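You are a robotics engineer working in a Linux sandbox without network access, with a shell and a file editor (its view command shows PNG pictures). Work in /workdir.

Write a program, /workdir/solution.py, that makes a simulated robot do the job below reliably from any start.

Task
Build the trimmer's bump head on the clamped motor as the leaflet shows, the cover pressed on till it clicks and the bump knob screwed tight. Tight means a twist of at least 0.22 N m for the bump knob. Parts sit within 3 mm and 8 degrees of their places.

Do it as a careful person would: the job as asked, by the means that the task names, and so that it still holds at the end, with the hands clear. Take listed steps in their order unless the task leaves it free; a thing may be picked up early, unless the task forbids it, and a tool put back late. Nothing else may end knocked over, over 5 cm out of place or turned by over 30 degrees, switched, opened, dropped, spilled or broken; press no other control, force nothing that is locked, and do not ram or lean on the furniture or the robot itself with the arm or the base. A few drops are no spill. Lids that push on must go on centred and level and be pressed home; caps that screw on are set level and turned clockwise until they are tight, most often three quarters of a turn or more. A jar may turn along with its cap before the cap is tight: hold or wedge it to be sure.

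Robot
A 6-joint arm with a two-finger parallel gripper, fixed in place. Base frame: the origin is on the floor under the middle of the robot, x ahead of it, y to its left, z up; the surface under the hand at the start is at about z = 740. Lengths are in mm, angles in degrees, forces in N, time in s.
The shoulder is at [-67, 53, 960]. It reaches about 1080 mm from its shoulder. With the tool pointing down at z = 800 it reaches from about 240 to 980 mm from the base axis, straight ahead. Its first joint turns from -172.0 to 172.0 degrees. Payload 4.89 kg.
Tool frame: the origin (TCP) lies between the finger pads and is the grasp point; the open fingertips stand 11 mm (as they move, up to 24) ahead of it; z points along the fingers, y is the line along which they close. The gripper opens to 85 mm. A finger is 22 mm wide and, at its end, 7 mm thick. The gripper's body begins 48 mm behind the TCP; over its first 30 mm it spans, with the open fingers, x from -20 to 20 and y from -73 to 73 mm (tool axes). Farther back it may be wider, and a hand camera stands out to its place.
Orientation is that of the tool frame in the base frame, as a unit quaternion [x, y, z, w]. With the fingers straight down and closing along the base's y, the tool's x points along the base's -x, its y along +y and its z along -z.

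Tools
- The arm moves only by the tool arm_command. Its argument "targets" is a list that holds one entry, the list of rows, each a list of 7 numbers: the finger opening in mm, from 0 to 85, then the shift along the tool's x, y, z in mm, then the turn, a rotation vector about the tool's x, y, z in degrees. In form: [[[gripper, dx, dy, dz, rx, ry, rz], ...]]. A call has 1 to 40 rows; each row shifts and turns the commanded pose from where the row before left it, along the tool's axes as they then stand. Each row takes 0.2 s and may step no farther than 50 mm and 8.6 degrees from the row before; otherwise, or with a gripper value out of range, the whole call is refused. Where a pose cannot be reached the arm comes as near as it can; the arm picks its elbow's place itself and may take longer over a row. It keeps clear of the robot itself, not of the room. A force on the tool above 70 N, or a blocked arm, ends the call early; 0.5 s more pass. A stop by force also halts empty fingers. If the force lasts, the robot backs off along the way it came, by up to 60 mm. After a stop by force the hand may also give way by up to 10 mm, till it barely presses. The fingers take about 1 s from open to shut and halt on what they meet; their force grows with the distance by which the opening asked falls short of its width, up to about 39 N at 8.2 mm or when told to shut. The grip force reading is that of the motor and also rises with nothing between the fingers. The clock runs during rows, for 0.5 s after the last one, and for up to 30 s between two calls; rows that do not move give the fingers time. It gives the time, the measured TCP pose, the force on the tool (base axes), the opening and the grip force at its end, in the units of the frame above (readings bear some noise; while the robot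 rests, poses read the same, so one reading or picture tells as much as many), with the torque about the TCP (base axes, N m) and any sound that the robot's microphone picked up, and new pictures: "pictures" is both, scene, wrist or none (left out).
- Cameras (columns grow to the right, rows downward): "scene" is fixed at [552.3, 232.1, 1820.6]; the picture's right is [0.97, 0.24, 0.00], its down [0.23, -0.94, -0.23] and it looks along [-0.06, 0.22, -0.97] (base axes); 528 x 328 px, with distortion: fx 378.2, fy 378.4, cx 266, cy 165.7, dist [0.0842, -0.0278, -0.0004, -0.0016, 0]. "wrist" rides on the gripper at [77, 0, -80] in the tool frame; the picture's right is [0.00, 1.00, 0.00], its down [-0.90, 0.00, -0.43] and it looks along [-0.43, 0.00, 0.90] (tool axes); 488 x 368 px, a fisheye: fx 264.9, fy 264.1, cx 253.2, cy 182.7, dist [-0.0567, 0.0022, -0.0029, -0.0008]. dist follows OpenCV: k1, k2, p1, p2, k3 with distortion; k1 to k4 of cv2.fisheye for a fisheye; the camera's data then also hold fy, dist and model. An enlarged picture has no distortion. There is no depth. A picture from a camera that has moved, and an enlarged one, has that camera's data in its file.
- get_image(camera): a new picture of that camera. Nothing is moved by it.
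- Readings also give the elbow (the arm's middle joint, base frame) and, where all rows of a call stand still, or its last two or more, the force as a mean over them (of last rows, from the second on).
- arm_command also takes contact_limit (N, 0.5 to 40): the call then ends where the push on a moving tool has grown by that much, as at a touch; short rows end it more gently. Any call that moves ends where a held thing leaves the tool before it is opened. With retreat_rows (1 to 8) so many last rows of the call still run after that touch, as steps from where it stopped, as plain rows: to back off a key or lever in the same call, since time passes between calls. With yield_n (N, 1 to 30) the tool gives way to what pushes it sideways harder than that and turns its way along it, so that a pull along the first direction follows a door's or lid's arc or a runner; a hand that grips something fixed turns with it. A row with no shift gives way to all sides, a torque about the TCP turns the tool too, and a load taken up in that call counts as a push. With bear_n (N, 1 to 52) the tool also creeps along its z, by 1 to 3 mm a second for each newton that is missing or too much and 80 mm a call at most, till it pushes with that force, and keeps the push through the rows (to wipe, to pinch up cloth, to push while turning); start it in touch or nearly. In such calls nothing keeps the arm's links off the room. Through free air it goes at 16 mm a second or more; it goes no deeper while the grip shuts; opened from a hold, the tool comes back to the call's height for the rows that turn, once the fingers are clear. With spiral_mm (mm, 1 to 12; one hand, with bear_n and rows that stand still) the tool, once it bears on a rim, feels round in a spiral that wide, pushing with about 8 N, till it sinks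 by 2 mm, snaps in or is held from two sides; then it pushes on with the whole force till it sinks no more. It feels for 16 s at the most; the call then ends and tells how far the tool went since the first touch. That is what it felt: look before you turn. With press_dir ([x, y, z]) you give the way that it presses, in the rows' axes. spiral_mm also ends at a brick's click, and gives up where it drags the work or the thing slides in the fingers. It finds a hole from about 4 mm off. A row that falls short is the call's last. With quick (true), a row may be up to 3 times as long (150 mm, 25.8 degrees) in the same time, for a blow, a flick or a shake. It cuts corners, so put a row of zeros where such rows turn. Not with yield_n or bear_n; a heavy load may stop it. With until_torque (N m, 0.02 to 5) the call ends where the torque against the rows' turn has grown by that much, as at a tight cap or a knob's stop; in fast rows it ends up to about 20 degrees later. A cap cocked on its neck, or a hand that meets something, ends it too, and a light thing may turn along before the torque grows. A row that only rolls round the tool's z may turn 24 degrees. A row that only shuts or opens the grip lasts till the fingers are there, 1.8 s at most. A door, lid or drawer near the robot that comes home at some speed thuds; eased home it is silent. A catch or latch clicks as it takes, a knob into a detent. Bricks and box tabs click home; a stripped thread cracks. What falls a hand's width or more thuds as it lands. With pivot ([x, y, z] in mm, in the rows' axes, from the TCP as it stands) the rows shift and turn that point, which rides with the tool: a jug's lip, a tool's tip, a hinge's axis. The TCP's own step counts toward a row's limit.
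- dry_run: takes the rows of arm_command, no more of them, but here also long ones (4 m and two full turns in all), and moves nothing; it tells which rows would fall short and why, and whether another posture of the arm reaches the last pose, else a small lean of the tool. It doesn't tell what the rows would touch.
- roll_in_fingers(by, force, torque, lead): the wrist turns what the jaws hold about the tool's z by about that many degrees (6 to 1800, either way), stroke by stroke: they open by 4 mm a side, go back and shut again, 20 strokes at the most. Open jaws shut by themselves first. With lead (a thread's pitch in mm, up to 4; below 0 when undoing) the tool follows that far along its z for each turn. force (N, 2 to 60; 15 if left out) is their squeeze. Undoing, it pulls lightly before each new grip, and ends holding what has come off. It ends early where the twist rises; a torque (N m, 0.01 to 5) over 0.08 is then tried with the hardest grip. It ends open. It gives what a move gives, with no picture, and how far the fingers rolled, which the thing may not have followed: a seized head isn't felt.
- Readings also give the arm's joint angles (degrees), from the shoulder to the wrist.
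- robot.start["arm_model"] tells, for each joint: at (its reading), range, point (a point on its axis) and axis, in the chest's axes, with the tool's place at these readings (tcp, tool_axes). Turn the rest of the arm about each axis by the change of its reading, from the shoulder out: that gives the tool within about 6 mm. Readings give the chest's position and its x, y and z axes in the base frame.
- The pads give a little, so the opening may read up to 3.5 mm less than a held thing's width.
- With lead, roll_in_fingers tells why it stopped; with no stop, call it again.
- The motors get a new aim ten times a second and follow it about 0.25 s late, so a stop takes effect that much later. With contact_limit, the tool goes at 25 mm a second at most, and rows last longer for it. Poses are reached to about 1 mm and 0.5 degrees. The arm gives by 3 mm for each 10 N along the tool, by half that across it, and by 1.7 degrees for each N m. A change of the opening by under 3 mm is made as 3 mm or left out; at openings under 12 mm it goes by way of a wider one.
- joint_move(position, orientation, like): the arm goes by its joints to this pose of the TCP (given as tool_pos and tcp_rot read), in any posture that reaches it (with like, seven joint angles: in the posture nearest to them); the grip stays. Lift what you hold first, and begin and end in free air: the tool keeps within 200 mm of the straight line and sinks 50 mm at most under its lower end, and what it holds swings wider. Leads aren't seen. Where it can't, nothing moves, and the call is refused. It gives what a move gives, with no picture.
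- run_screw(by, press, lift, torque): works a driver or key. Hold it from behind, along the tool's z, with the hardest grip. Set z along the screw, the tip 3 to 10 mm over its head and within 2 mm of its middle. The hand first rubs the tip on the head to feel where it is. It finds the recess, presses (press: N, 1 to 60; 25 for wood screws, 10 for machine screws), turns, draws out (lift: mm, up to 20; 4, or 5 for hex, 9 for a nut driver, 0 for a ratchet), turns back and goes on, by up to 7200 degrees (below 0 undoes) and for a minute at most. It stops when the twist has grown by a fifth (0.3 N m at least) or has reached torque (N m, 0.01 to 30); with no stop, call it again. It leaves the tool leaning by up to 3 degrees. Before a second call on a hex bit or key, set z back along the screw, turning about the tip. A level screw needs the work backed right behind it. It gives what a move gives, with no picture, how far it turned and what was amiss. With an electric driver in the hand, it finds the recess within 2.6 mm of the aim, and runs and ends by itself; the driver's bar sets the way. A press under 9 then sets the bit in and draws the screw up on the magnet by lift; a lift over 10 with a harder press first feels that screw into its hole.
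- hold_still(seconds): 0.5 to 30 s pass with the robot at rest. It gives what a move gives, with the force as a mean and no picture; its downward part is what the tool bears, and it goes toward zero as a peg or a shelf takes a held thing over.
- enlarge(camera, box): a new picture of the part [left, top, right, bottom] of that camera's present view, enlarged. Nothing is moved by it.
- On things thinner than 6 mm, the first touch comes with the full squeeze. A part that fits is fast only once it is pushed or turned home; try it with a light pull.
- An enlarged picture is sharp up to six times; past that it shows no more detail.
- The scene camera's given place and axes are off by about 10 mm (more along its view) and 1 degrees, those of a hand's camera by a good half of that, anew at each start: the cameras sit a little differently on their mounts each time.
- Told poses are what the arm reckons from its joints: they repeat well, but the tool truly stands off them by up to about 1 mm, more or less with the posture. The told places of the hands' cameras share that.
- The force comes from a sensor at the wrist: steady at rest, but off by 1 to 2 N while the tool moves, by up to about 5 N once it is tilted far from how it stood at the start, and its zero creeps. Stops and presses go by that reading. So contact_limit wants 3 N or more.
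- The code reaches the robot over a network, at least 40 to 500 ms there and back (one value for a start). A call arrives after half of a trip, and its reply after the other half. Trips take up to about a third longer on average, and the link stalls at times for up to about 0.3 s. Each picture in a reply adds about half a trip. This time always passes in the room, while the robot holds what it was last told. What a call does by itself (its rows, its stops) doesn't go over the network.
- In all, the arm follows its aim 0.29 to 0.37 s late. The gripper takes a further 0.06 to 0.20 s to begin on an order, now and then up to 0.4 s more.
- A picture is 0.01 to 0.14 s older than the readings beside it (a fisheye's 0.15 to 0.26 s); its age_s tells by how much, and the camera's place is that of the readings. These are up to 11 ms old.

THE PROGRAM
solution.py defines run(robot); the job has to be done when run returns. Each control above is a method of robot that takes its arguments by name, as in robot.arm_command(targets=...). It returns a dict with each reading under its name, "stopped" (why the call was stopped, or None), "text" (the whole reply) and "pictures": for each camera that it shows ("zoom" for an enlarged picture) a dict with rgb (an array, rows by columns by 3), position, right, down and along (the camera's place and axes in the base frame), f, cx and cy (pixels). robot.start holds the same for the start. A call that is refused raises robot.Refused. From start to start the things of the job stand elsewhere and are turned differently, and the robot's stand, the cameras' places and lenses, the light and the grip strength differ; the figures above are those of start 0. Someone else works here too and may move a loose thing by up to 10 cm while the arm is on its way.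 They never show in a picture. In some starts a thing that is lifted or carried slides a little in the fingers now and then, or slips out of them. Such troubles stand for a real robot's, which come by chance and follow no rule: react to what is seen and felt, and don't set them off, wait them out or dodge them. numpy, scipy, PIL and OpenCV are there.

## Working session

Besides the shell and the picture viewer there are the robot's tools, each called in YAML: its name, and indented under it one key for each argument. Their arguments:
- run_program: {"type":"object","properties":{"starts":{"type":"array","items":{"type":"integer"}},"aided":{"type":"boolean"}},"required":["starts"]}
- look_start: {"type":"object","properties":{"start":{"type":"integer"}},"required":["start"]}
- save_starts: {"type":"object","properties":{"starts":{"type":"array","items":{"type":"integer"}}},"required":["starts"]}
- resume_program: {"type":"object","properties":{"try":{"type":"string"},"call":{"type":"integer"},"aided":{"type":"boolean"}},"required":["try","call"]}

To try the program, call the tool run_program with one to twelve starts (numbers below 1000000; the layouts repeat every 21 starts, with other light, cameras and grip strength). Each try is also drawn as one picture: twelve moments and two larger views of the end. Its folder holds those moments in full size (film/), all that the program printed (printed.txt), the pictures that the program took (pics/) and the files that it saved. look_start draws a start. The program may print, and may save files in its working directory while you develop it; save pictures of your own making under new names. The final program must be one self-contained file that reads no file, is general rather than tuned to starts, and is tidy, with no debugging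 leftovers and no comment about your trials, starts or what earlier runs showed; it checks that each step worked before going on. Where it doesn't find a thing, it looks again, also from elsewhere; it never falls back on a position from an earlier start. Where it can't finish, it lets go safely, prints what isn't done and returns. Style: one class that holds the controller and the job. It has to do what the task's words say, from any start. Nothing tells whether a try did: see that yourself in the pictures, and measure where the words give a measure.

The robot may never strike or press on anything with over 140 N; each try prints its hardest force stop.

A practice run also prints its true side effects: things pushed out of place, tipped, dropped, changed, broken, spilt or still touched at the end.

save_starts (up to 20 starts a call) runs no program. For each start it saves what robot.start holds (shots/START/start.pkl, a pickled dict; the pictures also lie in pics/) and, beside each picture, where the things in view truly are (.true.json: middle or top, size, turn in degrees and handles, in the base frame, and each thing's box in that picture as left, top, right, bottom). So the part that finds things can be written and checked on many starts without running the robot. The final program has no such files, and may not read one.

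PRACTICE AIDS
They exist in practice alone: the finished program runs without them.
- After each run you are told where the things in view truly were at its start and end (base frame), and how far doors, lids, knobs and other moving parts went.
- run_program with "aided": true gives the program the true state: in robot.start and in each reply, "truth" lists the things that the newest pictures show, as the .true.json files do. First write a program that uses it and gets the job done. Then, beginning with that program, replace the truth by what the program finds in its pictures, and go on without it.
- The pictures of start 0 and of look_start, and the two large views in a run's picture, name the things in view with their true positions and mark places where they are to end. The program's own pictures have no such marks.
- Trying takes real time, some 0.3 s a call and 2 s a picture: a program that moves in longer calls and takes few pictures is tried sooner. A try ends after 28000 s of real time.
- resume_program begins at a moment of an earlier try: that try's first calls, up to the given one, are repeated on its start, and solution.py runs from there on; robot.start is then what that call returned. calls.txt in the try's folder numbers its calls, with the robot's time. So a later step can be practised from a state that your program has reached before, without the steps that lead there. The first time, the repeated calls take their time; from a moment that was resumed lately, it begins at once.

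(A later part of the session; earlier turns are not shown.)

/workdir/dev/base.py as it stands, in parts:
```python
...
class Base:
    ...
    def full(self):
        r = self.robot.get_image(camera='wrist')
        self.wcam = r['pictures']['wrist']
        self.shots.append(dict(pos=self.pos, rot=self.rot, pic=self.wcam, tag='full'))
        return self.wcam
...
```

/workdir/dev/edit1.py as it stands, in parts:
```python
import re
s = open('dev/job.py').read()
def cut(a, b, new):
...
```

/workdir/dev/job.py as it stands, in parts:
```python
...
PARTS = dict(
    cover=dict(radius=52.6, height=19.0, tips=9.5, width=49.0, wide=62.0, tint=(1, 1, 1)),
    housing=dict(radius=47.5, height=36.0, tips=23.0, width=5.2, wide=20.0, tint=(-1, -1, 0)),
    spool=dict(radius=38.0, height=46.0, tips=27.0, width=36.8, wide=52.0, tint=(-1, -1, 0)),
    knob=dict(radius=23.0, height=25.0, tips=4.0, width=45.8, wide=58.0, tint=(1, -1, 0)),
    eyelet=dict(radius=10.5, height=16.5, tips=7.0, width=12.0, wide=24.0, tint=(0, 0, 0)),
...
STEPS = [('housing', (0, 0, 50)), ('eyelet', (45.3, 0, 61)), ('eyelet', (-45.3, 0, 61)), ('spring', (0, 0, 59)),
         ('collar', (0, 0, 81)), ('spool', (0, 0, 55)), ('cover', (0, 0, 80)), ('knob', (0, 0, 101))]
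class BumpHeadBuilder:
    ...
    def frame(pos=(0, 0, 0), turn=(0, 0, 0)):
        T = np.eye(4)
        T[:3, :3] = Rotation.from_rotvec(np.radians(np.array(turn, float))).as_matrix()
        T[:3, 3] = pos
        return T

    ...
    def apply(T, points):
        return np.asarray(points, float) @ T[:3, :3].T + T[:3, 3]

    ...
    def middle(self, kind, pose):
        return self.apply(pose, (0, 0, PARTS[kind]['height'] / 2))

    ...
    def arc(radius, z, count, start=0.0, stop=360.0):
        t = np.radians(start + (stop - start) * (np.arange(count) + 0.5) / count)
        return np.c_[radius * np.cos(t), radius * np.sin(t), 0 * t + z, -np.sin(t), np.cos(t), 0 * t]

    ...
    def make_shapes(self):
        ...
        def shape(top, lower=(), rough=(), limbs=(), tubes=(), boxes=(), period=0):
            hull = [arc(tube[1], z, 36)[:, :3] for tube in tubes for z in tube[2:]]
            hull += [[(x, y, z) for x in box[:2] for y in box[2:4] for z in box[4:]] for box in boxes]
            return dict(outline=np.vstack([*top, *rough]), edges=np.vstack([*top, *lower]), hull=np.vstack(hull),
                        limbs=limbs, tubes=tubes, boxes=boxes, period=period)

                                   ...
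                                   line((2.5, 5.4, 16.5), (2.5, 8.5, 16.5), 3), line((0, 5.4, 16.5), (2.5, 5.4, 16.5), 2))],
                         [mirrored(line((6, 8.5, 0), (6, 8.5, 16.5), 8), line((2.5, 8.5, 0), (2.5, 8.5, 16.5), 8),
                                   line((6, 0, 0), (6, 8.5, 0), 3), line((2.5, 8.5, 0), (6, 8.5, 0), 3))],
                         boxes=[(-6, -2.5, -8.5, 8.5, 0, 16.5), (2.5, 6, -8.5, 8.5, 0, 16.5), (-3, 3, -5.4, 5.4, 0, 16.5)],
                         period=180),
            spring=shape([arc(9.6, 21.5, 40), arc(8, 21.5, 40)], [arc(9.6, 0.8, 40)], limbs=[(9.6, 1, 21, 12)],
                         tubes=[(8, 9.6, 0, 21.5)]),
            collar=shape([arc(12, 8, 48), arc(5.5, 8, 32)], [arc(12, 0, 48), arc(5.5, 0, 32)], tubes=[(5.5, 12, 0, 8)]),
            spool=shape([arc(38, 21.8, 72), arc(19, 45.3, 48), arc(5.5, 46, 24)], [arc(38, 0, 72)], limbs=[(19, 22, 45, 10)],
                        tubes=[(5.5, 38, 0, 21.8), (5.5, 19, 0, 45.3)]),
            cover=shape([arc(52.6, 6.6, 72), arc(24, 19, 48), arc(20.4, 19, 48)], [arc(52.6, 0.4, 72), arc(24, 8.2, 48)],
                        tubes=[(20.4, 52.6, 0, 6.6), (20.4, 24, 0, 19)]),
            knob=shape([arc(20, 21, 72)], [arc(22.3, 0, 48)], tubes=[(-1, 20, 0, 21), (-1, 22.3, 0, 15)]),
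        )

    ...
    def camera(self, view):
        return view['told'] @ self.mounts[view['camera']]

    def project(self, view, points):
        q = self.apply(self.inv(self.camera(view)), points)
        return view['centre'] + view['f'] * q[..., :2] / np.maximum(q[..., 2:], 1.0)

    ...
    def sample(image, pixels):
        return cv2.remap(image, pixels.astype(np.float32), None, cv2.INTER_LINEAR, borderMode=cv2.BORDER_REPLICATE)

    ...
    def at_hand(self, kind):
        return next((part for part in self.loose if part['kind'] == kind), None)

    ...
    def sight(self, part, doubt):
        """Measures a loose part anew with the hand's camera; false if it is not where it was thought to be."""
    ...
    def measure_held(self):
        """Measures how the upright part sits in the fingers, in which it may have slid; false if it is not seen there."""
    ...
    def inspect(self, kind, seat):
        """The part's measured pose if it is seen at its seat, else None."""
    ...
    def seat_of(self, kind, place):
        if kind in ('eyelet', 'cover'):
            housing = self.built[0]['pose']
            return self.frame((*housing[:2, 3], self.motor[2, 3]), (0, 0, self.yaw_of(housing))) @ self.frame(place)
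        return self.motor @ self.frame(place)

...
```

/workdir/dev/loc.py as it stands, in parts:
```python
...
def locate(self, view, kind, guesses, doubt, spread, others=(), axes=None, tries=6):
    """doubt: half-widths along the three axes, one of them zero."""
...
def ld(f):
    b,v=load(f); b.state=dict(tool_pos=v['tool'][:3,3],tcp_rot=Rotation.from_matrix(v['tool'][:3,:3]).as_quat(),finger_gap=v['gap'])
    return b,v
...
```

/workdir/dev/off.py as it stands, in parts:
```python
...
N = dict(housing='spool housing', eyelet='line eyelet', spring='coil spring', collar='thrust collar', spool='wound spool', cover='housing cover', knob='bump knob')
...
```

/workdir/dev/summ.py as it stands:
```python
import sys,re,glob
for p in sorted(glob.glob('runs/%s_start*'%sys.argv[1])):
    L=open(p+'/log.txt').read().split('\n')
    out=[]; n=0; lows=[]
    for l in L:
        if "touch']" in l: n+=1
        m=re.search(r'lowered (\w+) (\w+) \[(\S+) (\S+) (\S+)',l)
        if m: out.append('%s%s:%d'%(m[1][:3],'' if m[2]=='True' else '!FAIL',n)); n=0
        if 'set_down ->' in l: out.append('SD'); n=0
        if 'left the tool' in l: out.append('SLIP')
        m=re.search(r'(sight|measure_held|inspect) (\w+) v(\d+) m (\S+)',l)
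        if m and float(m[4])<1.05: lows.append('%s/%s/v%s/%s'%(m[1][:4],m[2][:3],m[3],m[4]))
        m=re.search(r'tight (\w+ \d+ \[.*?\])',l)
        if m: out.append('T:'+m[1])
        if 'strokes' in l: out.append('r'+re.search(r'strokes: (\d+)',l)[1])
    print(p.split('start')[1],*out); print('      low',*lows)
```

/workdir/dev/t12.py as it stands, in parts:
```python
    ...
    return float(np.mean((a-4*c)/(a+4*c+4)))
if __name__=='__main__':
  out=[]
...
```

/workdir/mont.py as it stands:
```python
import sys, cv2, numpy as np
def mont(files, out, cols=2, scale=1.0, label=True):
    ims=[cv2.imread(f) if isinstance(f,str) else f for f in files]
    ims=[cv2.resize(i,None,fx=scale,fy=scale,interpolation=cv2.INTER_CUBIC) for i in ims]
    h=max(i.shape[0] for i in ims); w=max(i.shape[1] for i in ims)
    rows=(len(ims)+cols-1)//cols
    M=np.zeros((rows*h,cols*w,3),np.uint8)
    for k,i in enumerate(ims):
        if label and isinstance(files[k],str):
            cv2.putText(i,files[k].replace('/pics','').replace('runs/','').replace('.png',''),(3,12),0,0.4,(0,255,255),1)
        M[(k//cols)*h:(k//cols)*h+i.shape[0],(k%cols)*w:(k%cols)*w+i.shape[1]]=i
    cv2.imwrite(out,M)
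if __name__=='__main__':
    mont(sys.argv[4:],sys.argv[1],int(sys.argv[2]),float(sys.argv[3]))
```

```bash
cd /workdir && cat dev/loc.py dev/raw.py dev/t13.py dev/t14.py dev/off.py; ls runs | tail -30; python3 dev/summ.py 018; nproc
```

```text
import sys; sys.path.insert(0,'dev')
from off import *
import types
def edge_field(image):
    gx, gy = (cv2.Sobel(np.sqrt(image + 4), -1, *d) / 8 for d in ((1, 0), (0, 1)))
    c, s, energy = (cv2.GaussianBlur(v.sum(axis=2), (0, 0), 0.8) for v in (gx * gx - gy * gy, 2 * gx * gy, gx * gx + gy * gy))
    return c / (energy + FLOOR), s / (energy + FLOOR)
FLOOR=0.04
def draw_edges(self, view, edges, pose):
    pixels = self.project(view, self.apply(pose, edges[:, :3]))
    tangent = self.project(view, self.apply(pose, edges[:, :3] + 0.1 * edges[:, 3:])) - pixels
    return pixels, tangent / (np.linalg.norm(tangent, axis=1, keepdims=True) + 1e-9)
def agreement(self, view, kind, pose, others=()):
    edges = self.seen_edges(view, kind, pose, others)
    if len(edges) <= 12: return 0.0
    pixels, tangent = draw_edges(self, view, edges, pose)
    def step(a, b):
        grid = pixels[:, None] + np.linspace(-3, 3, 5)[:, None] * b[:, None]
        sides = [cv2.remap(view['image'], (grid + side * a[:, None]).astype(np.float32), None, cv2.INTER_LINEAR) for side in (-1.5, 1.5)]
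        return ((sides[1] - sides[0]).mean(axis=1) ** 2).sum(axis=1)
    normal = tangent[:, ::-1] * (-1, 1)
    across, along = step(normal, tangent), 4 * step(tangent, normal / 2)
    return float(np.mean((across - along) / (across + along + 36)))
def locate(self, view, kind, guesses, doubt, spread, others=(), axes=None, tries=6):
    """doubt: half-widths along the three axes, one of them zero."""
    axes = np.eye(4) if axes is None else axes
    scale = view['f'] / np.linalg.norm(self.camera(view)[:3, 3] - guesses[0][:3, 3])
    step = max(1.5 / scale, max(doubt) / 24)
    shrink = 1 / (step * scale)
    c, s = edge_field(cv2.resize(view['image'], None, fx=shrink, fy=shrink, interpolation=cv2.INTER_AREA))
    field = np.dstack([c, s])
    grid = np.stack(np.meshgrid(*[np.arange(-round(d / step), round(d / step) + 1) * step for d in doubt], indexing='ij'), axis=3)
    shifts = grid.reshape(-1, 3) @ axes[:3, :3].T
    peaks = []
    for pose in guesses:
        edges = self.seen_edges(view, kind, pose, others)
        if len(edges) > 12:
            pixels, (tx, ty) = draw_edges(self, view, edges, pose)[0], draw_edges(self, view, edges, pose)[1].T
            middle = self.middle(kind, pose)
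            moves = self.project(view, middle + shifts) - self.project(view, middle)
            spots = ((pixels + moves[:, None] + 0.5) * shrink - 0.5).astype(np.float32)
            score = (cv2.remap(field, spots, None, cv2.INTER_LINEAR) * np.c_[ty * ty - tx * tx, -2 * tx * ty]).sum(axis=2).mean(axis=1)
            for _ in range(3):
                best = score.argmax()
                peaks.append((score[best], self.frame(shifts[best]) @ pose))
                score[np.linalg.norm(moves - moves[best], axis=1) < 3.5 / shrink] = -1
    best = -1.0, None, 0
    for _, pose in sorted(peaks, key=lambda peak: -peak[0])[:tries]:
        T = axes.copy(); T[:3, 3] = self.middle(kind, pose)
        pose, q = self.fit([view], kind, pose, spread, self.spans(view, pose, 2 * step + 0.4), others, T)
        best = max(best, (agreement(self, view, kind, pose, others), pose, q), key=lambda match: match[0])
    return best
def ld(f):
    b,v=load(f); b.state=dict(tool_pos=v['tool'][:3,3],tcp_rot=Rotation.from_matrix(v['tool'][:3,:3]).as_quat(),finger_gap=v['gap'])
    return b,v
def show(b,view,kind,pose,others=(),text=''):
    im = (255 * (view['image'][..., ::-1] / 255) ** 0.75).astype(np.uint8).copy()
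    e = b.seen_edges(view, kind, pose, others)
    for p in b.project(view, b.apply(pose, e[:, :3])):
        cv2.circle(im, tuple(int(v * 16) for v in p), 12, (0, 255, 0), -1, cv2.LINE_AA, 4)
    cv2.putText(im, text, (4, 14), 0, 0.5, (255, 255, 0)); return im
import sys, pickle, cv2, numpy as np
sys.path.insert(0,'.')
from mont import mont
ims=[]
for a in sys.argv[3:]:
    run,k=a.split(':')
    import glob
    p=sorted(glob.glob('runs/*_start%s'%run))[-1] if '_' not in run else 'runs/'+run
    f=glob.glob('%s/fit_%03d_*'%(p,int(k)))
    d=pickle.load(open('%s/view_%03d.pkl'%(p,int(k)),'rb'))
    raw=(255*(d['rgb'][...,::-1]/255)**0.75).astype(np.uint8).copy()
    if 'r' in sys.argv[2]: cv2.putText(raw,a,(3,14),0,0.5,(0,255,255),1); ims.append(raw)
    if 'f' in sys.argv[2] and f: im=cv2.imread(f[-1]); cv2.putText(im,a+' '+f[-1].split('/')[-1][8:-4],(3,14),0,0.5,(0,255,255),1); ims.append(im)
mont(ims,'v/a.png',int(sys.argv[1]))
from loc import *
np.set_printoptions(suppress=True, precision=1, linewidth=200)
out=[]; t0=time.time()
for p in sorted(glob.glob('runs/017_start*')):
    for f in sorted(glob.glob(p+'/view_*.pkl')):
        d=pickle.load(open(f,'rb'))
        if d['tag']!='inspect': continue
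        b,v=ld(f)
        kind,place=STEPS[len(b.built)]; seat=b.seat_of(kind,place)
        spread = (1, 1, 1, 1, 1, 2 if b.shapes[kind]['period'] else 0)
        a,pose,q=locate(b,v,kind,b.turned(kind,seat,(0,-4,4)),(3.5,3.5,0),spread,others=b.head())
        ts=[t for t in d['truth'] if t['name']==N[kind]]
        m=b.middle(kind,seat)
        dist=min([np.linalg.norm(np.array(t['centre'])-m) for t in ts]+[999])
        out.append((kind,dist<5,q,a,p[-2:]+':'+f[-7:-4],dist,np.linalg.norm((pose-seat)[:3,3])))
for k in PARTS:
    for ok in (True,False):
        print(k,ok,' '.join('%.2f/%.2f[%.1f]'%(o[2],o[3],o[6])+('(%s %.0f)'%o[4:6] if (o[3]<0.45 if ok else o[3]>0.15) else '') for o in sorted(out,key=lambda o:o[3]) if o[0]==k and o[1]==ok))
print((time.time()-t0)/len(out))
from loc import *
np.set_printoptions(suppress=True, precision=1, linewidth=200)
res={}
for p in sorted(glob.glob('runs/017_start*')):
    first=None; n={}
    for f in sorted(glob.glob(p+'/view_*.pkl')):
        d=pickle.load(open(f,'rb'))
        if d['tag']!='measure_held': first=None; continue
        b,v=ld(f); kind=b.held['kind']
        if first is None:
            n[kind]=n.get(kind,0)+1; cnt=0
            first=b.held['in_hand']
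            if abs((b.tool@first)[2,3]-765)<8 and n[kind]==1: first=b.inv(b.tool)@b.raised(b.tool@first,b.motor[2,3]-740)
        cnt+=1
        if n[kind]>2 or cnt>2: continue
        guess=b.tool@first
        y=b.tool[:3,1]; axes=np.eye(4); axes[:3,:3]=np.c_[np.cross(y,guess[:3,2]),y,guess[:3,2]]
        axes[:3,:3]=Rotation.from_matrix(axes[:3,:3]).as_matrix()
        per=b.shapes[kind]['period']
        a,pose,q=locate(b,v,kind,b.turned(kind,guess,(0,-4,4)),(0,2,8),(0.6,1,1.5,1,1.5,1.5 if per else 0),others=b.head(),axes=axes)
        mv=axes[:3,:3].T@(b.middle(kind,pose)-b.middle(kind,guess)); rot=axes[:3,:3].T@b.turn_of(pose@b.inv(guess))
        ts=[t for t in d['truth'] if t['name']==N[kind]]
        t=min(ts,key=lambda t:np.linalg.norm(np.array(t['centre'])-b.middle(kind,pose)))
        mt=[t for t in pickle.load(open(p+'/view_002.pkl','rb'))['truth'] if 'motor' in t['name']]
        res.setdefault(kind,[]).append('%s:%s a%.2f q%.2f mv%s r%s e%s'%(p[-2:],f[-7:-4],a,q,mv,rot,np.array(t['centre'])-b.middle(kind,pose)))
        first=b.inv(b.tool)@pose
for k in sys.argv[1:]:
    print(k); print('\n'.join(res[k]))
import sys, pickle, glob, time
sys.path.insert(0, 'dev')
from job import *
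import job
N = dict(housing='spool housing', eyelet='line eyelet', spring='coil spring', collar='thrust collar', spool='wound spool', cover='housing cover', knob='bump knob')
class R: pass
def load(path):
    d = pickle.load(open(path, 'rb'))
    n = int(path.split('start')[1].split('/')[0]) % 21
    r = R(); r.start = pickle.load(open(f'shots/{n if n < 20 else 0}/start.pkl', 'rb')); b = BumpHeadBuilder(r)
    b.mounts = d['mounts']; b.motor = d['motor']; b.leaflet = d['leaflet']; b.loose = d['loose']; b.built = d['built']; b.held = d['held']; b.table = d.get('table', 740.0)
    d['image'] = cv2.GaussianBlur(d['rgb'].astype(np.float32), (0, 0), 0.7)
    return b, d
def truth(d):
    return [(k, t) for t in d['truth'] for k in N if N[k] == t['name']]
def overviews():
    for p in sorted(glob.glob('runs/01[56]_start*')):
        b, v = load(p + '/view_001.pkl')
        d2 = pickle.load(open(p + '/view_002.pkl', 'rb'))
        b.motor = d2['motor']; v['truth'] = d2['truth']
        b.find_leaflet(v)
        yield p[-2:], b, v
016_start52
016_start53
016_start54
016_start55
016_start56
016_start57
016_start58
016_start59
016_start60
016_start61
017_start42
017_start43
017_start44
017_start45
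017_start46
017_start47
017_start48
017_start49
017_start50
017_start51
018_start52
018_start53
018_start54
018_start55
018_start56
018_start57
018_start58
018_start59
018_start60
018_start61
52 hou:1 eye:1 eye:1 spr:1 SLIP col:1 spo:1 SLIP cov:1 kno:1 r6 r6 r6 T:True 52 [0.43, 0.43, 0.52, 0.53, 0.56, 0.63]
      low sigh/eye/v32/0.09 meas/spr/v42/0.95 meas/spo/v54/1.01 meas/spo/v55/0.56 insp/spo/v56/0.94
53 hou:1 eye:1 SD eye:1 spr:1 col:1 spo:1 cov:1 kno:1 r6 r6 r6 T:True 32 [0.43, 0.45, 0.46, 0.51, 0.53, 0.6]
      low meas/spo/v51/0.83
54 hou:1 eye:1 eye:1 spr:1 col:1 spo:1 cov:1 SLIP kno:1 r6 r6 r6 T:True 32 [0.2, 0.2, 0.39, 0.43, 0.45, 0.57]
      low meas/spr/v38/0.94 meas/spr/v39/0.84 meas/spo/v49/0.68 insp/spo/v50/1.04
55 hou:1 eye:1 eye:2 spr:1 col:1 spo:1 cov:1 kno:1 r6 r6 r6 T:True 32 [0.31, 0.35, 0.35, 0.36, 0.39, 0.42]
      low meas/eye/v33/1.02 meas/spo/v49/0.74
56 hou:1 eye:1 eye:1 spr:1 col:1 spo:1 SLIP cov:1 kno:1 r6 r6 r6 T:True 52 [0.35, 0.37, 0.4, 0.42, 0.49, 0.49]
      low meas/spo/v49/0.85
57 hou:1 SD eye:1 eye:1 spr:1 col:1 spo:2 cov:1 kno:1 r6 r6 r6 T:True 42 [0.23, 0.27, 0.33, 0.36, 0.44, 0.46]
      low meas/spo/v51/0.97
58 hou:1 eye:1 eye:1 spr:1 col:1 spo:1 cov:1 kno:1 r6 r6 r6 T:True 47 [0.33, 0.33, 0.35, 0.38, 0.5, 0.53]
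      low sigh/spr/v37/1.02 meas/spo/v49/0.77
59 hou:1 eye!FAIL:29 eye:0 eye:1 spr:1 col:1 spo:1 SLIP cov:1 kno:1 r6 r6 r6 T:True 32 [0.34, 0.38, 0.39, 0.39, 0.48, 0.5]
      low meas/spr/v39/0.94 meas/spr/v40/0.97 meas/spo/v50/0.77 sigh/cov/v53/0.09
60 hou:1 eye:1 eye:1 spr:1 col:1 spo:1 cov:1 kno:1 r6 r6 r6 T:True 17 [0.28, 0.32, 0.35, 0.39, 0.39, 0.7]
      low meas/spo/v49/0.77
61 hou:6 eye:1 eye:1 spr:1 col:1 spo:2 cov:1 kno:1 r6 r6 r6 T:True 27 [0.27, 0.31, 0.38, 0.45, 0.45, 0.54]
      low sigh/col/v42/0.07 meas/spo/v52/0.90
2
```

```bash
cd /workdir && ls runs/018_start59 | head -80; ls dev; ls v | head -50
```

```text
calls.txt
film
film.png
fit_021_housing_sightt0.jpg
fit_022_housing_sightt0.jpg
fit_023_housing_measure_heldt0.jpg
fit_024_housing_measure_heldt0.jpg
fit_025_housing_inspectt0.jpg
fit_026_eyelet_sightt0.jpg
fit_027_eyelet_sightt0.jpg
fit_028_eyelet_measure_heldt0.jpg
fit_029_eyelet_measure_heldt0.jpg
fit_030_eyelet_measure_heldt0.jpg
fit_031_eyelet_inspectt0.jpg
fit_032_eyelet_sightt0.jpg
fit_033_eyelet_sightt0.jpg
fit_034_eyelet_measure_heldt0.jpg
fit_035_eyelet_measure_heldt0.jpg
fit_036_eyelet_inspectt0.jpg
fit_037_spring_sightt0.jpg
fit_038_spring_sightt0.jpg
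fit_039_spring_measure_heldt0.jpg
fit_040_spring_measure_heldt0.jpg
fit_041_spring_inspectt0.jpg
fit_042_collar_sightt0.jpg
fit_043_collar_sightt0.jpg
fit_044_collar_measure_heldt0.jpg
fit_045_collar_measure_heldt1.jpg
fit_046_collar_inspectt0.jpg
fit_047_spool_sightt0.jpg
fit_048_spool_sightt0.jpg
fit_049_spool_measure_heldt0.jpg
fit_050_spool_measure_heldt0.jpg
fit_051_spool_inspectt0.jpg
fit_052_cover_sightt0.jpg
fit_053_cover_sightt0.jpg
fit_055_cover_sightt0.jpg
fit_056_cover_sightt0.jpg
fit_058_cover_sightt0.jpg
fit_059_cover_sightt0.jpg
fit_060_cover_measure_heldt0.jpg
fit_061_cover_measure_heldt0.jpg
fit_062_cover_inspectt0.jpg
fit_063_knob_sightt0.jpg
fit_064_knob_sightt0.jpg
fit_065_knob_measure_heldt0.jpg
fit_066_knob_measure_heldt0.jpg
fit_067_knob_inspectt0.jpg
log.txt
pics
printed.txt
solution.py
view_001.pkl
view_002.pkl
view_003.pkl
view_004.pkl
view_005.pkl
view_006.pkl
view_007.pkl
view_008.pkl
view_009.pkl
view_010.pkl
view_011.pkl
view_012.pkl
view_013.pkl
view_014.pkl
view_015.pkl
view_016.pkl
view_017.pkl
view_018.pkl
view_019.pkl
view_020.pkl
view_021.pkl
view_022.pkl
view_023.pkl
view_024.pkl
view_025.pkl
view_026.pkl
view_027.pkl
view_028.pkl
base.py
core.py
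core2.py
dbg.py
dbg2.py
dbg3.py
e1.py
e2.py
e3.py
e4.py
e5.py
e6.py
edit1.py
fit0.py
fit1.py
fit2.py
fit3.py
fit4.py
job.py
job_v1.py
job_v2.py
job_v3.py
loc.py
mfit.py
motors.pkl
off.py
r1.py
r2.py
r3.py
r4.py
raw.py
summ.py
t1.py
t10.py
t11.py
t12.py
t13.py
t14.py
t2.py
t3.py
t4.py
t5.py
t6.py
t7.py
t8.py
t9.py
x1.pkl
x2.pkl
a.png
all_a.png
all_b.png
b.png
c.png
e.png
h.png
k.png
p.png
plan.png
plans.png
s.png
v.png
z.png
```

```bash
cd /workdir && python3 dev/raw.py 4 rf 52:56 54:50 59:48 59:49
```

```text
(no output)
```

View /workdir/v/a.png

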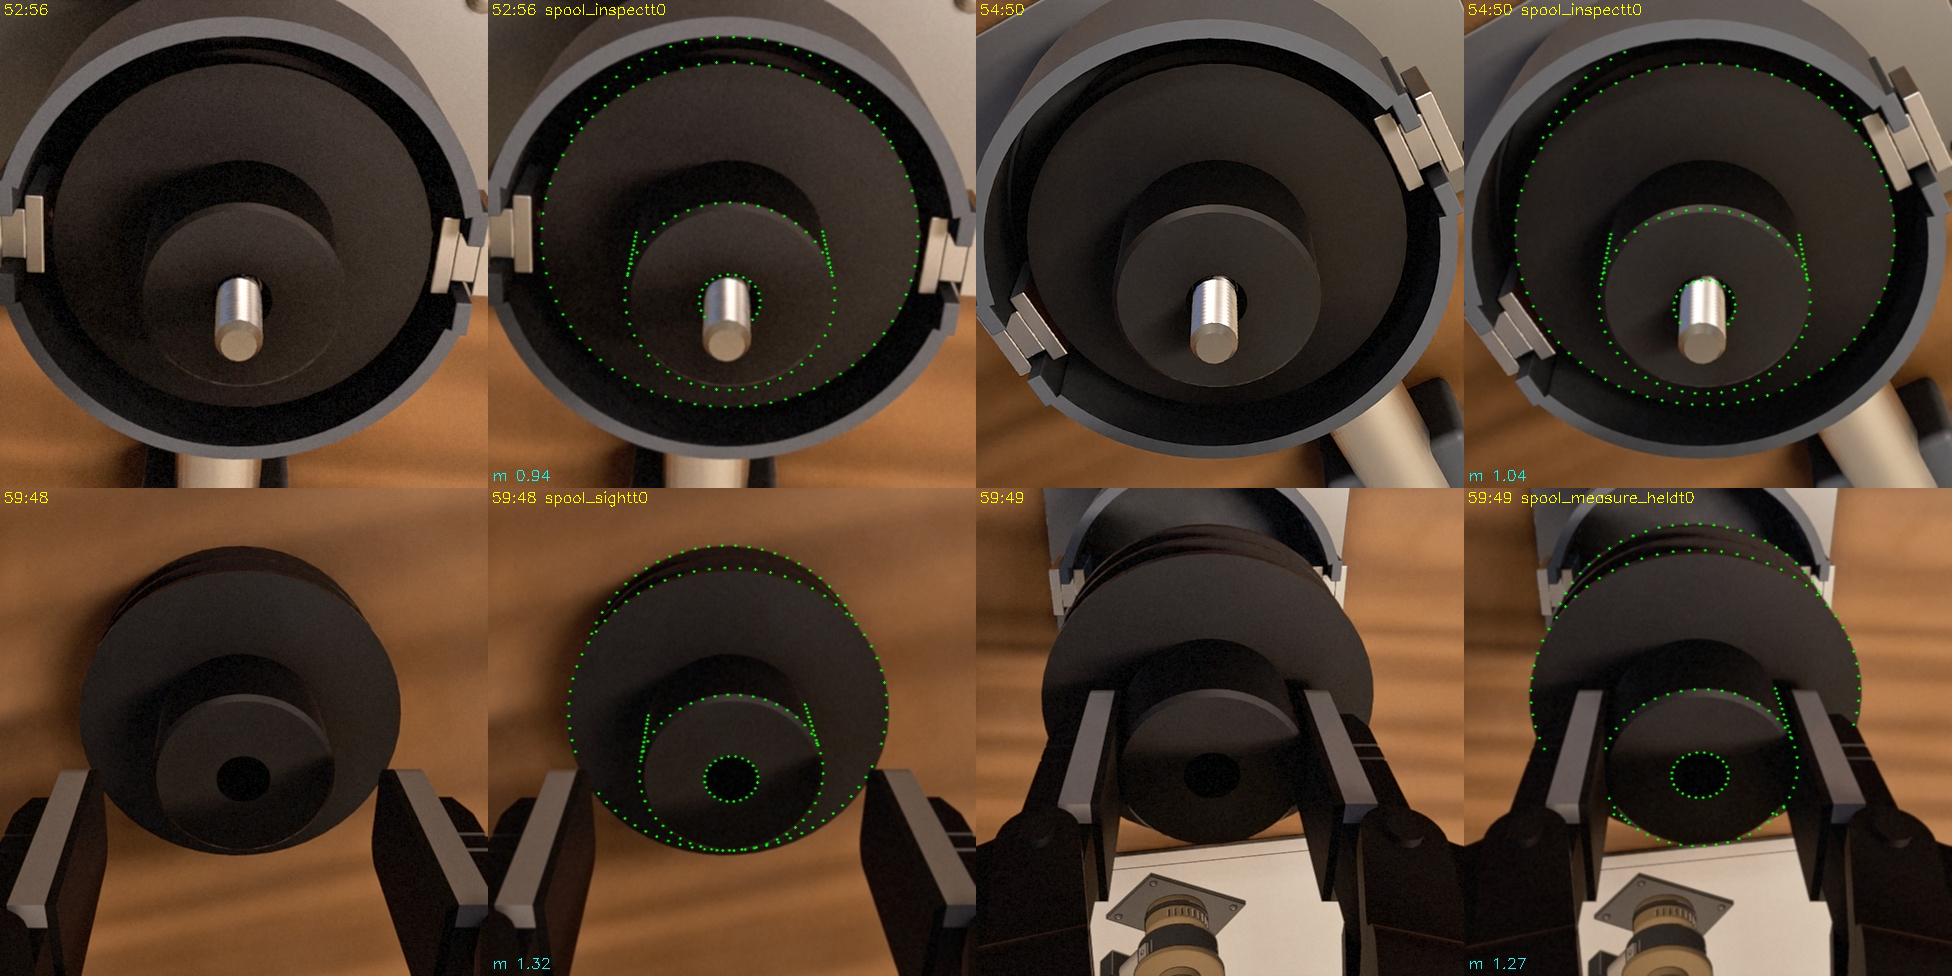

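```bash
cd /workdir && cat > dev/t15.py <<'EOF'
# heat map of circles (r, z) for a round part, summed over the views in which it stands on the table
from loc import *
kind=sys.argv[1]; R,H=PARTS[kind]['radius']+3,PARTS[kind]['height']+3
st=0.1 if R<20 else 0.2
rs=np.arange(2,R,st); zs=np.arange(-2,H,st)
acc=np.zeros((len(zs),len(rs))); n=0
for f in sorted(glob.glob('runs/018_start*/fit_*_%s_sightt0.jpg'%kind)):
    vf=f.split('fit_')[0]+'view_%s.pkl'%f.split('fit_')[1][:3]
    b,v=ld(vf); part=b.at_hand(kind)
    if part is None: continue
    pose=b.frame((*part['pose'][:2,3],b.table))
    m,pose=b.locate(v,kind,[pose],(22,22,0),(2,2,0,0,0,0))
    if m<0.9: continue
    eye=b.apply(b.inv(pose),b.camera(v)[:3,3]); a0=np.degrees(np.arctan2(eye[1],eye[0]))
    lo,hi=(-80,80) if sys.argv[2]=='near' else (100,260)
    t=np.radians(a0+np.linspace(lo,hi,41))
    im=np.sqrt(v['image']+4)
    g=np.sqrt(sum((cv2.Sobel(im,-1,*d)**2).sum(axis=2) for d in ((1,0),(0,1)))); g=np.minimum(g,2.0)
    P=np.stack(np.broadcast_arrays(rs[None,:,None]*np.cos(t),rs[None,:,None]*np.sin(t),zs[:,None,None]),axis=3)
    px=b.project(v,b.apply(pose,P))
    acc+=np.mean([b.sample(g,px[:,:,k]) for k in range(len(t))],axis=0); n+=1
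acc/=n
from scipy.ndimage import maximum_filter
pk=np.argwhere((acc==maximum_filter(acc,9)))
print(n,[(round(rs[j],1),round(zs[i],1),round(acc[i,j],2)) for i,j in sorted(pk,key=lambda p:-acc[tuple(p)])[:14]])
im=cv2.applyColorMap(np.uint8(255*(acc/acc.max()))[::-1],cv2.COLORMAP_INFERNO)
cv2.imwrite('v/h_%s_%s.png'%(kind,sys.argv[2]),cv2.resize(im,None,fx=3,fy=3,interpolation=cv2.INTER_NEAREST))
EOF
for k in spool spring; do for s in near far; do python3 dev/t15.py $k $s; done; done; python3 -c "
import cv2,numpy as np
ims=[cv2.imread('v/h_%s_%s.png'%(k,s)) for k in ('spool','spring') for s in ('near','far')]
h=max(i.shape[0] for i in ims)
cv2.imwrite('v/h.png',np.hstack([cv2.copyMakeBorder(i,h-i.shape[0],0,0,10,cv2.BORDER_CONSTANT,value=(255,255,255)) for i in ims]))"; python3 dev/raw.py 4 rf 58:37 54:38 54:39 59:41
```

```text
20 [(np.float64(5.6), np.float64(46.2), np.float64(2.0)), (np.float64(38.0), np.float64(22.0), np.float64(1.98)), (np.float64(38.0), np.float64(24.2), np.float64(1.97)), (np.float64(19.0), np.float64(44.8), np.float64(1.97)), (np.float64(18.0), np.float64(46.2), np.float64(1.9)), (np.float64(38.4), np.float64(3.8), np.float64(1.9)), (np.float64(38.4), np.float64(2.0), np.float64(1.89)), (np.float64(38.2), np.float64(0.8), np.float64(1.89)), (np.float64(19.0), np.float64(24.0), np.float64(1.89)), (np.float64(38.4), np.float64(12.6), np.float64(1.88)), (np.float64(38.4), np.float64(15.2), np.float64(1.86)), (np.float64(19.2), np.float64(31.6), np.float64(1.45)), (np.float64(19.2), np.float64(34.4), np.float64(1.44)), (np.float64(19.2), np.float64(38.0), np.float64(1.43))]
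20 [(np.float64(5.6), np.float64(46.0), np.float64(2.0)), (np.float64(38.0), np.float64(24.2), np.float64(1.95)), (np.float64(19.0), np.float64(45.2), np.float64(1.9)), (np.float64(2.0), np.float64(37.0), np.float64(1.47)), (np.float64(2.8), np.float64(0.4), np.float64(1.33)), (np.float64(2.0), np.float64(5.2), np.float64(1.32)), (np.float64(2.0), np.float64(47.0), np.float64(1.3)), (np.float64(5.6), np.float64(-1.8), np.float64(1.27)), (np.float64(21.4), np.float64(14.6), np.float64(1.21)), (np.float64(21.0), np.float64(17.4), np.float64(1.21)), (np.float64(21.2), np.float64(10.8), np.float64(1.2)), (np.float64(5.8), np.float64(2.8), np.float64(1.2)), (np.float64(6.6), np.float64(1.2), np.float64(1.2)), (np.float64(21.6), np.float64(6.6), np.float64(1.19))]
20 [(np.float64(9.3), np.float64(0.1), np.float64(2.0)), (np.float64(9.6), np.float64(0.9), np.float64(2.0)), (np.float64(9.5), np.float64(21.1), np.float64(1.99)), (np.float64(9.0), np.float64(14.1), np.float64(1.99)), (np.float64(9.6), np.float64(15.2), np.float64(1.99)), (np.float64(8.6), np.float64(13.1), np.float64(1.99)), (np.float64(8.3), np.float64(21.9), np.float64(1.99)), (np.float64(9.4), np.float64(6.9), np.float64(1.99)), (np.float64(8.9), np.float64(5.9), np.float64(1.99)), (np.float64(9.4), np.float64(3.1), np.float64(1.99)), (np.float64(8.4), np.float64(10.6), np.float64(1.99)), (np.float64(8.0), np.float64(21.2), np.float64(1.99)), (np.float64(8.0), np.float64(9.7), np.float64(1.99)), (np.float64(6.6), np.float64(5.5), np.float64(1.99))]
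20 [(np.float64(8.2), np.float64(21.2), np.float64(2.0)), (np.float64(7.9), np.float64(1.8), np.float64(2.0)), (np.float64(8.5), np.float64(0.5), np.float64(2.0)), (np.float64(8.5), np.float64(20.6), np.float64(1.99)), (np.float64(8.7), np.float64(20.1), np.float64(1.99)), (np.float64(7.4), np.float64(22.5), np.float64(1.99)), (np.float64(8.3), np.float64(8.9), np.float64(1.99)), (np.float64(6.1), np.float64(24.3), np.float64(1.99)), (np.float64(7.1), np.float64(6.7), np.float64(1.99)), (np.float64(6.7), np.float64(23.2), np.float64(1.99)), (np.float64(8.2), np.float64(17.0), np.float64(1.99)), (np.float64(3.8), np.float64(14.3), np.float64(1.99)), (np.float64(8.9), np.float64(-0.3), np.float64(1.99)), (np.float64(8.8), np.float64(8.0), np.float64(1.99))]
```

View /workdir/v/h.png

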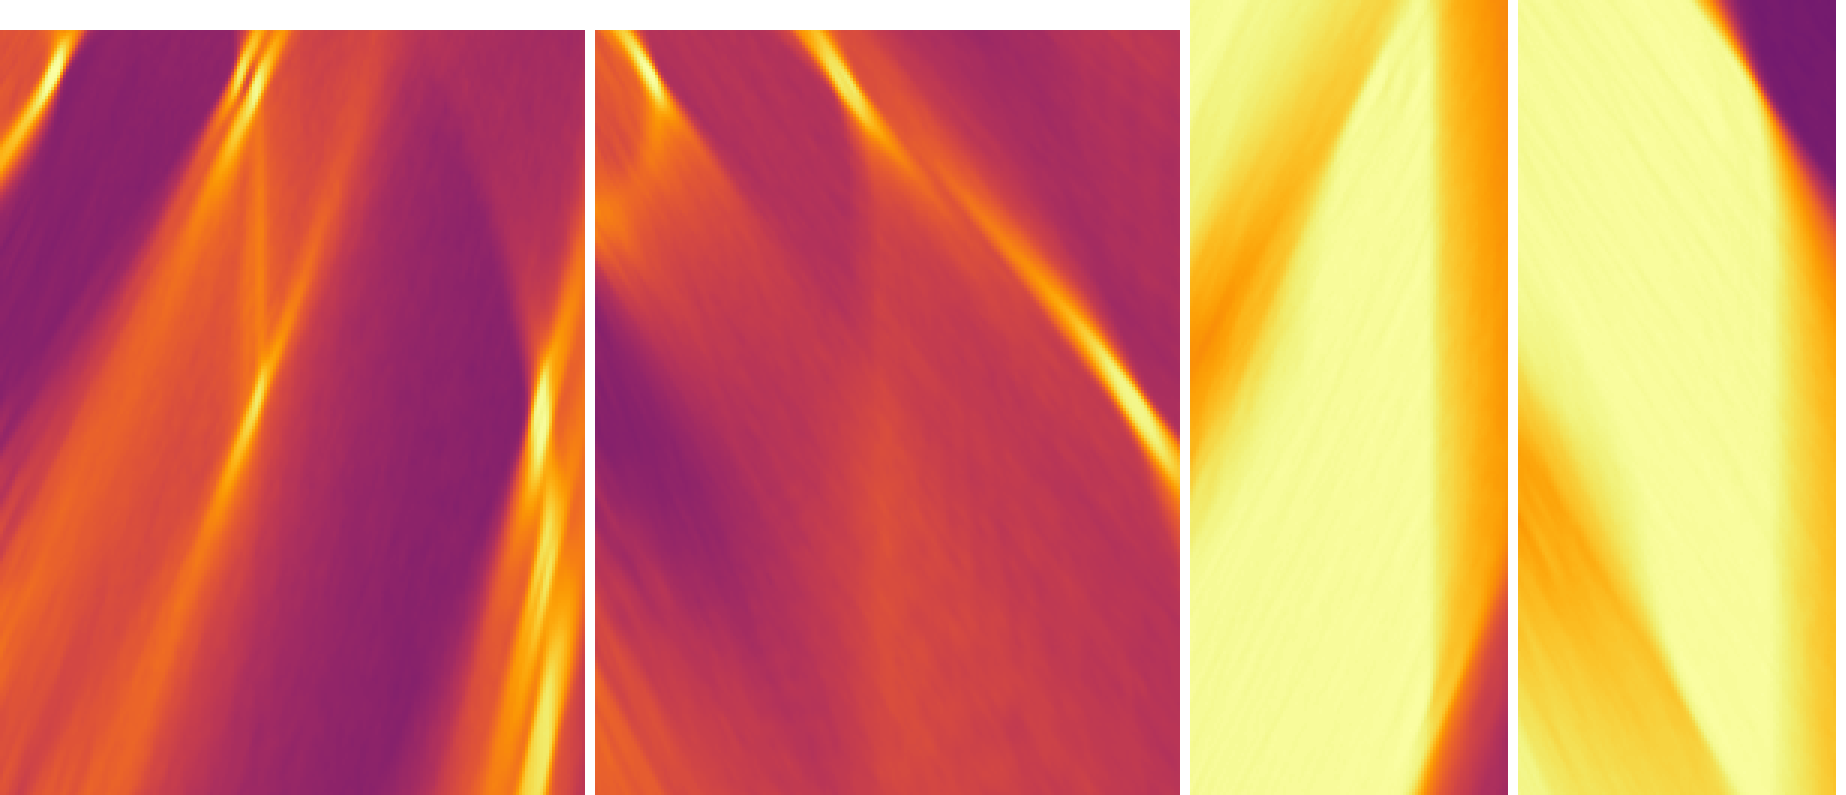

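View /workdir/v/a.png

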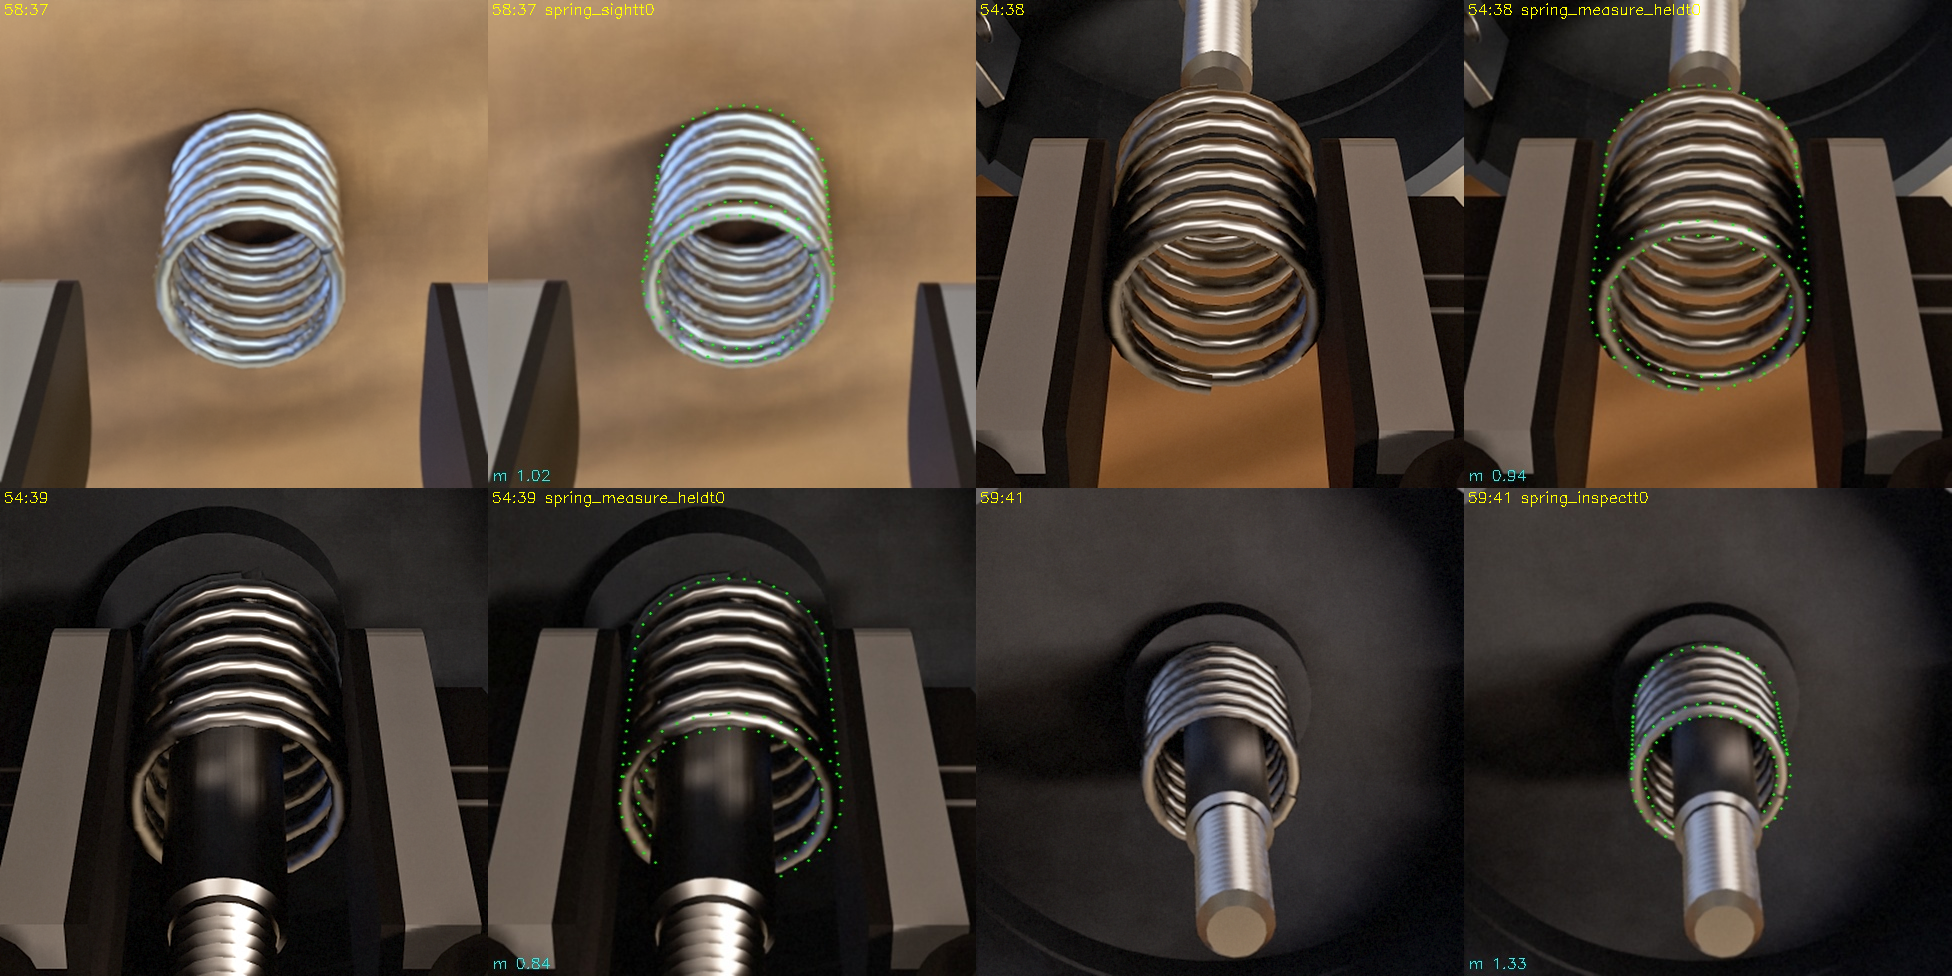

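```bash
cd /workdir && python3 - <<'EOF'
s=open('dev/job.py').read()
old=s[s.index("            spool=shape("):s.index("            cover=shape(")]
new="""            spool=shape([arc(38, 24, 72), arc(19, 45, 40), arc(5.5, 46, 24)], [arc(38, 0, 60), arc(19, 24.1, 40)],
                        limbs=[(19, 24, 45, 6), (38, 0, 24, 6)], tubes=[(5.5, 38, 0, 24), (5.5, 19, 0, 45)]),
"""
open('dev/job.py','w').write(s.replace(old,new))
EOF
cat > dev/t16.py <<'EOF'
# re-score saved sight / in-hand / inspect views with the present code
from loc import *
import re
np.set_printoptions(suppress=True, precision=1, linewidth=200)
class Fake(BumpHeadBuilder):
    def close_up(self,*a): return self.v
    def face(self,*a): self.n=getattr(self,'n',0)+1; return self.n==1
    def locate(self,*a,**k):
        self.res=super().locate(*a,**k); return self.res
def cases(kind,tag,runs='018'):
    for f in sorted(glob.glob('runs/%s_start*/fit_*_%s_%s*.jpg'%(runs,kind,tag))):
        vf=f.split('fit_')[0]+'view_%s.pkl'%f.split('fit_')[1][:3]
        b,v=ld(vf); b.__class__=Fake; b.v=v
        yield vf.split('start')[1].replace('/view_0',':')[:-4],b,v
def run1(b,v,kind,tag):
    if tag=='sight':
        part=b.at_hand(kind)
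        if part is None: return None
        b.sight(part,22)
    elif tag=='measure_held': b.measure_held()
    else:
        b.inspect(kind,b.seat_of(*STEPS[len(b.built)]))
    m,pose=b.res
    ts=[t for t in v['truth'] if t['name']==N[kind]]
    e=min([np.array(t['centre'])-b.middle(kind,pose) for t in ts]+[np.full(3,99.)],key=np.linalg.norm) if pose is not None else np.full(3,99.)
    return m,pose,e
if __name__=='__main__':
  for kind in sys.argv[1].split(','):
    for tag in ('sight','measure_held','inspect'):
        out=[]
        for name,b,v in cases(kind,tag):
            r=run1(b,v,kind,tag)
            if r: out.append((r[0],name,r[2]))
        E=np.array([o[2] for o in out if np.linalg.norm(o[2])<6])
        print(kind,tag,' '.join('%.2f'%o[0] for o in sorted(out,key=lambda o:o[0])),'| worst',[o[1] for o in sorted(out,key=lambda o:o[0])[:3]],'err mean',E.mean(0),'sd',E.std(0))
EOF
python3 dev/t16.py spool,spring
```

```text
spool sight 1.40 1.50 1.53 1.54 1.59 1.59 1.60 1.60 1.62 1.65 1.66 1.67 1.68 1.68 1.69 1.71 1.73 1.74 1.75 1.76 | worst ['52:53', '53:49', '52:52'] err mean [-0.2 -0.1  0.2] sd [1.1 0.6 0.4]
spool measure_held 0.90 1.02 1.04 1.11 1.13 1.20 1.22 1.22 1.24 1.27 1.35 1.42 1.46 1.48 1.48 1.52 1.55 1.58 1.58 1.65 | worst ['52:55', '54:49', '59:50'] err mean [-0.4 -0.2  0.2] sd [1.  0.7 0.7]
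spool inspect 1.26 1.44 1.56 1.56 1.57 1.58 1.60 1.61 1.61 1.63 | worst ['52:56', '59:51', '54:50'] err mean [-0.  -0.3  0.3] sd [0.8 0.7 0.7]
spring sight 1.05 1.10 1.13 1.14 1.15 1.19 1.20 1.22 1.23 1.24 1.25 1.27 1.32 1.33 1.35 1.35 1.36 1.37 1.38 1.41 | worst ['57:39', '58:37', '54:37'] err mean [-0.2 -0.1  0.4] sd [1.  0.8 0.4]
spring measure_held 0.84 0.94 0.94 0.95 0.97 1.05 1.10 1.10 1.15 1.16 1.17 1.17 1.17 1.17 1.19 1.22 1.22 1.25 1.28 1.29 | worst ['54:39', '59:39', '54:38'] err mean [0.2 0.  0.4] sd [0.9 0.6 0.7]
spring inspect 1.20 1.25 1.25 1.26 1.30 1.30 1.32 1.33 1.34 1.35 | worst ['56:40', '58:40', '53:42'] err mean [-0.3 -0.   0.6] sd [1.2 0.8 0.7]
```

```bash
cd /workdir && cat > dev/t17.py <<'EOF'
from t16 import *
C=[(n,b,v,'measure_held') for n,b,v in cases('spring','measure_held')]+[(n,b,v,'sight') for n,b,v in list(cases('spring','sight'))[::2]]
H=[b.held and b.held['in_hand'].copy() for n,b,v,t in C]
def score(ro,ri,zt,rb,zb,rl,nl):
    ms=[]
    for (n,b,v,t),h in zip(C,H):
        if h is not None: b.held['in_hand']=h.copy()
        s=b.shapes['spring']; s['edges']=np.vstack([b.arc(ro,zt,40),b.arc(ri,zt,40),b.arc(rb,zb,40)]); s['limbs']=[(rl,1,21,int(nl))]
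        s['tubes']=[(8.2,min(ro,rb,rl),0,zt)]
        ms.append(run1(b,v,'spring',t)[0])
    return np.mean(ms),np.sort(ms)[:3]
p=[9.6,8,21.5,9.6,0.8,9.6,12]; st=[0.2,0.2,0.4,0.2,0.4,0.15,4]
best=score(*p); print(p,best)
for it in range(2):
    for i in range(7):
        for d in (-1,1):
            q=list(p); q[i]=round(q[i]+d*st[i],2); s=score(*q)
            if s[0]>best[0]+0.003: p,best=q,s; print(p,round(best[0],3),np.round(best[1]*100),flush=True); break
EOF
time timeout 560 python3 dev/t17.py
```

```text
[9.6, 8, 21.5, 9.6, 0.8, 9.6, 12] (np.float64(1.1900747411048553), array([0.8, 0.9, 0.9]))
[9.6, 8.2, 21.5, 9.6, 0.8, 9.6, 12] 1.262 [89. 92. 95.]
[9.6, 8.2, 21.1, 9.6, 0.8, 9.6, 12] 1.27 [95. 98. 99.]
[9.6, 8.2, 21.1, 9.6, 0.4, 9.6, 12] 1.285 [ 96.  98. 102.]
[9.6, 8.2, 21.1, 9.6, 0.4, 9.6, 8] 1.293 [100. 101. 108.]
[9.6, 8.2, 21.1, 9.6, 0.4, 9.6, 4] 1.3 [ 97.  98. 103.]
real	0m45.511s
user	1m2.366s
sys	0m0.117s
```

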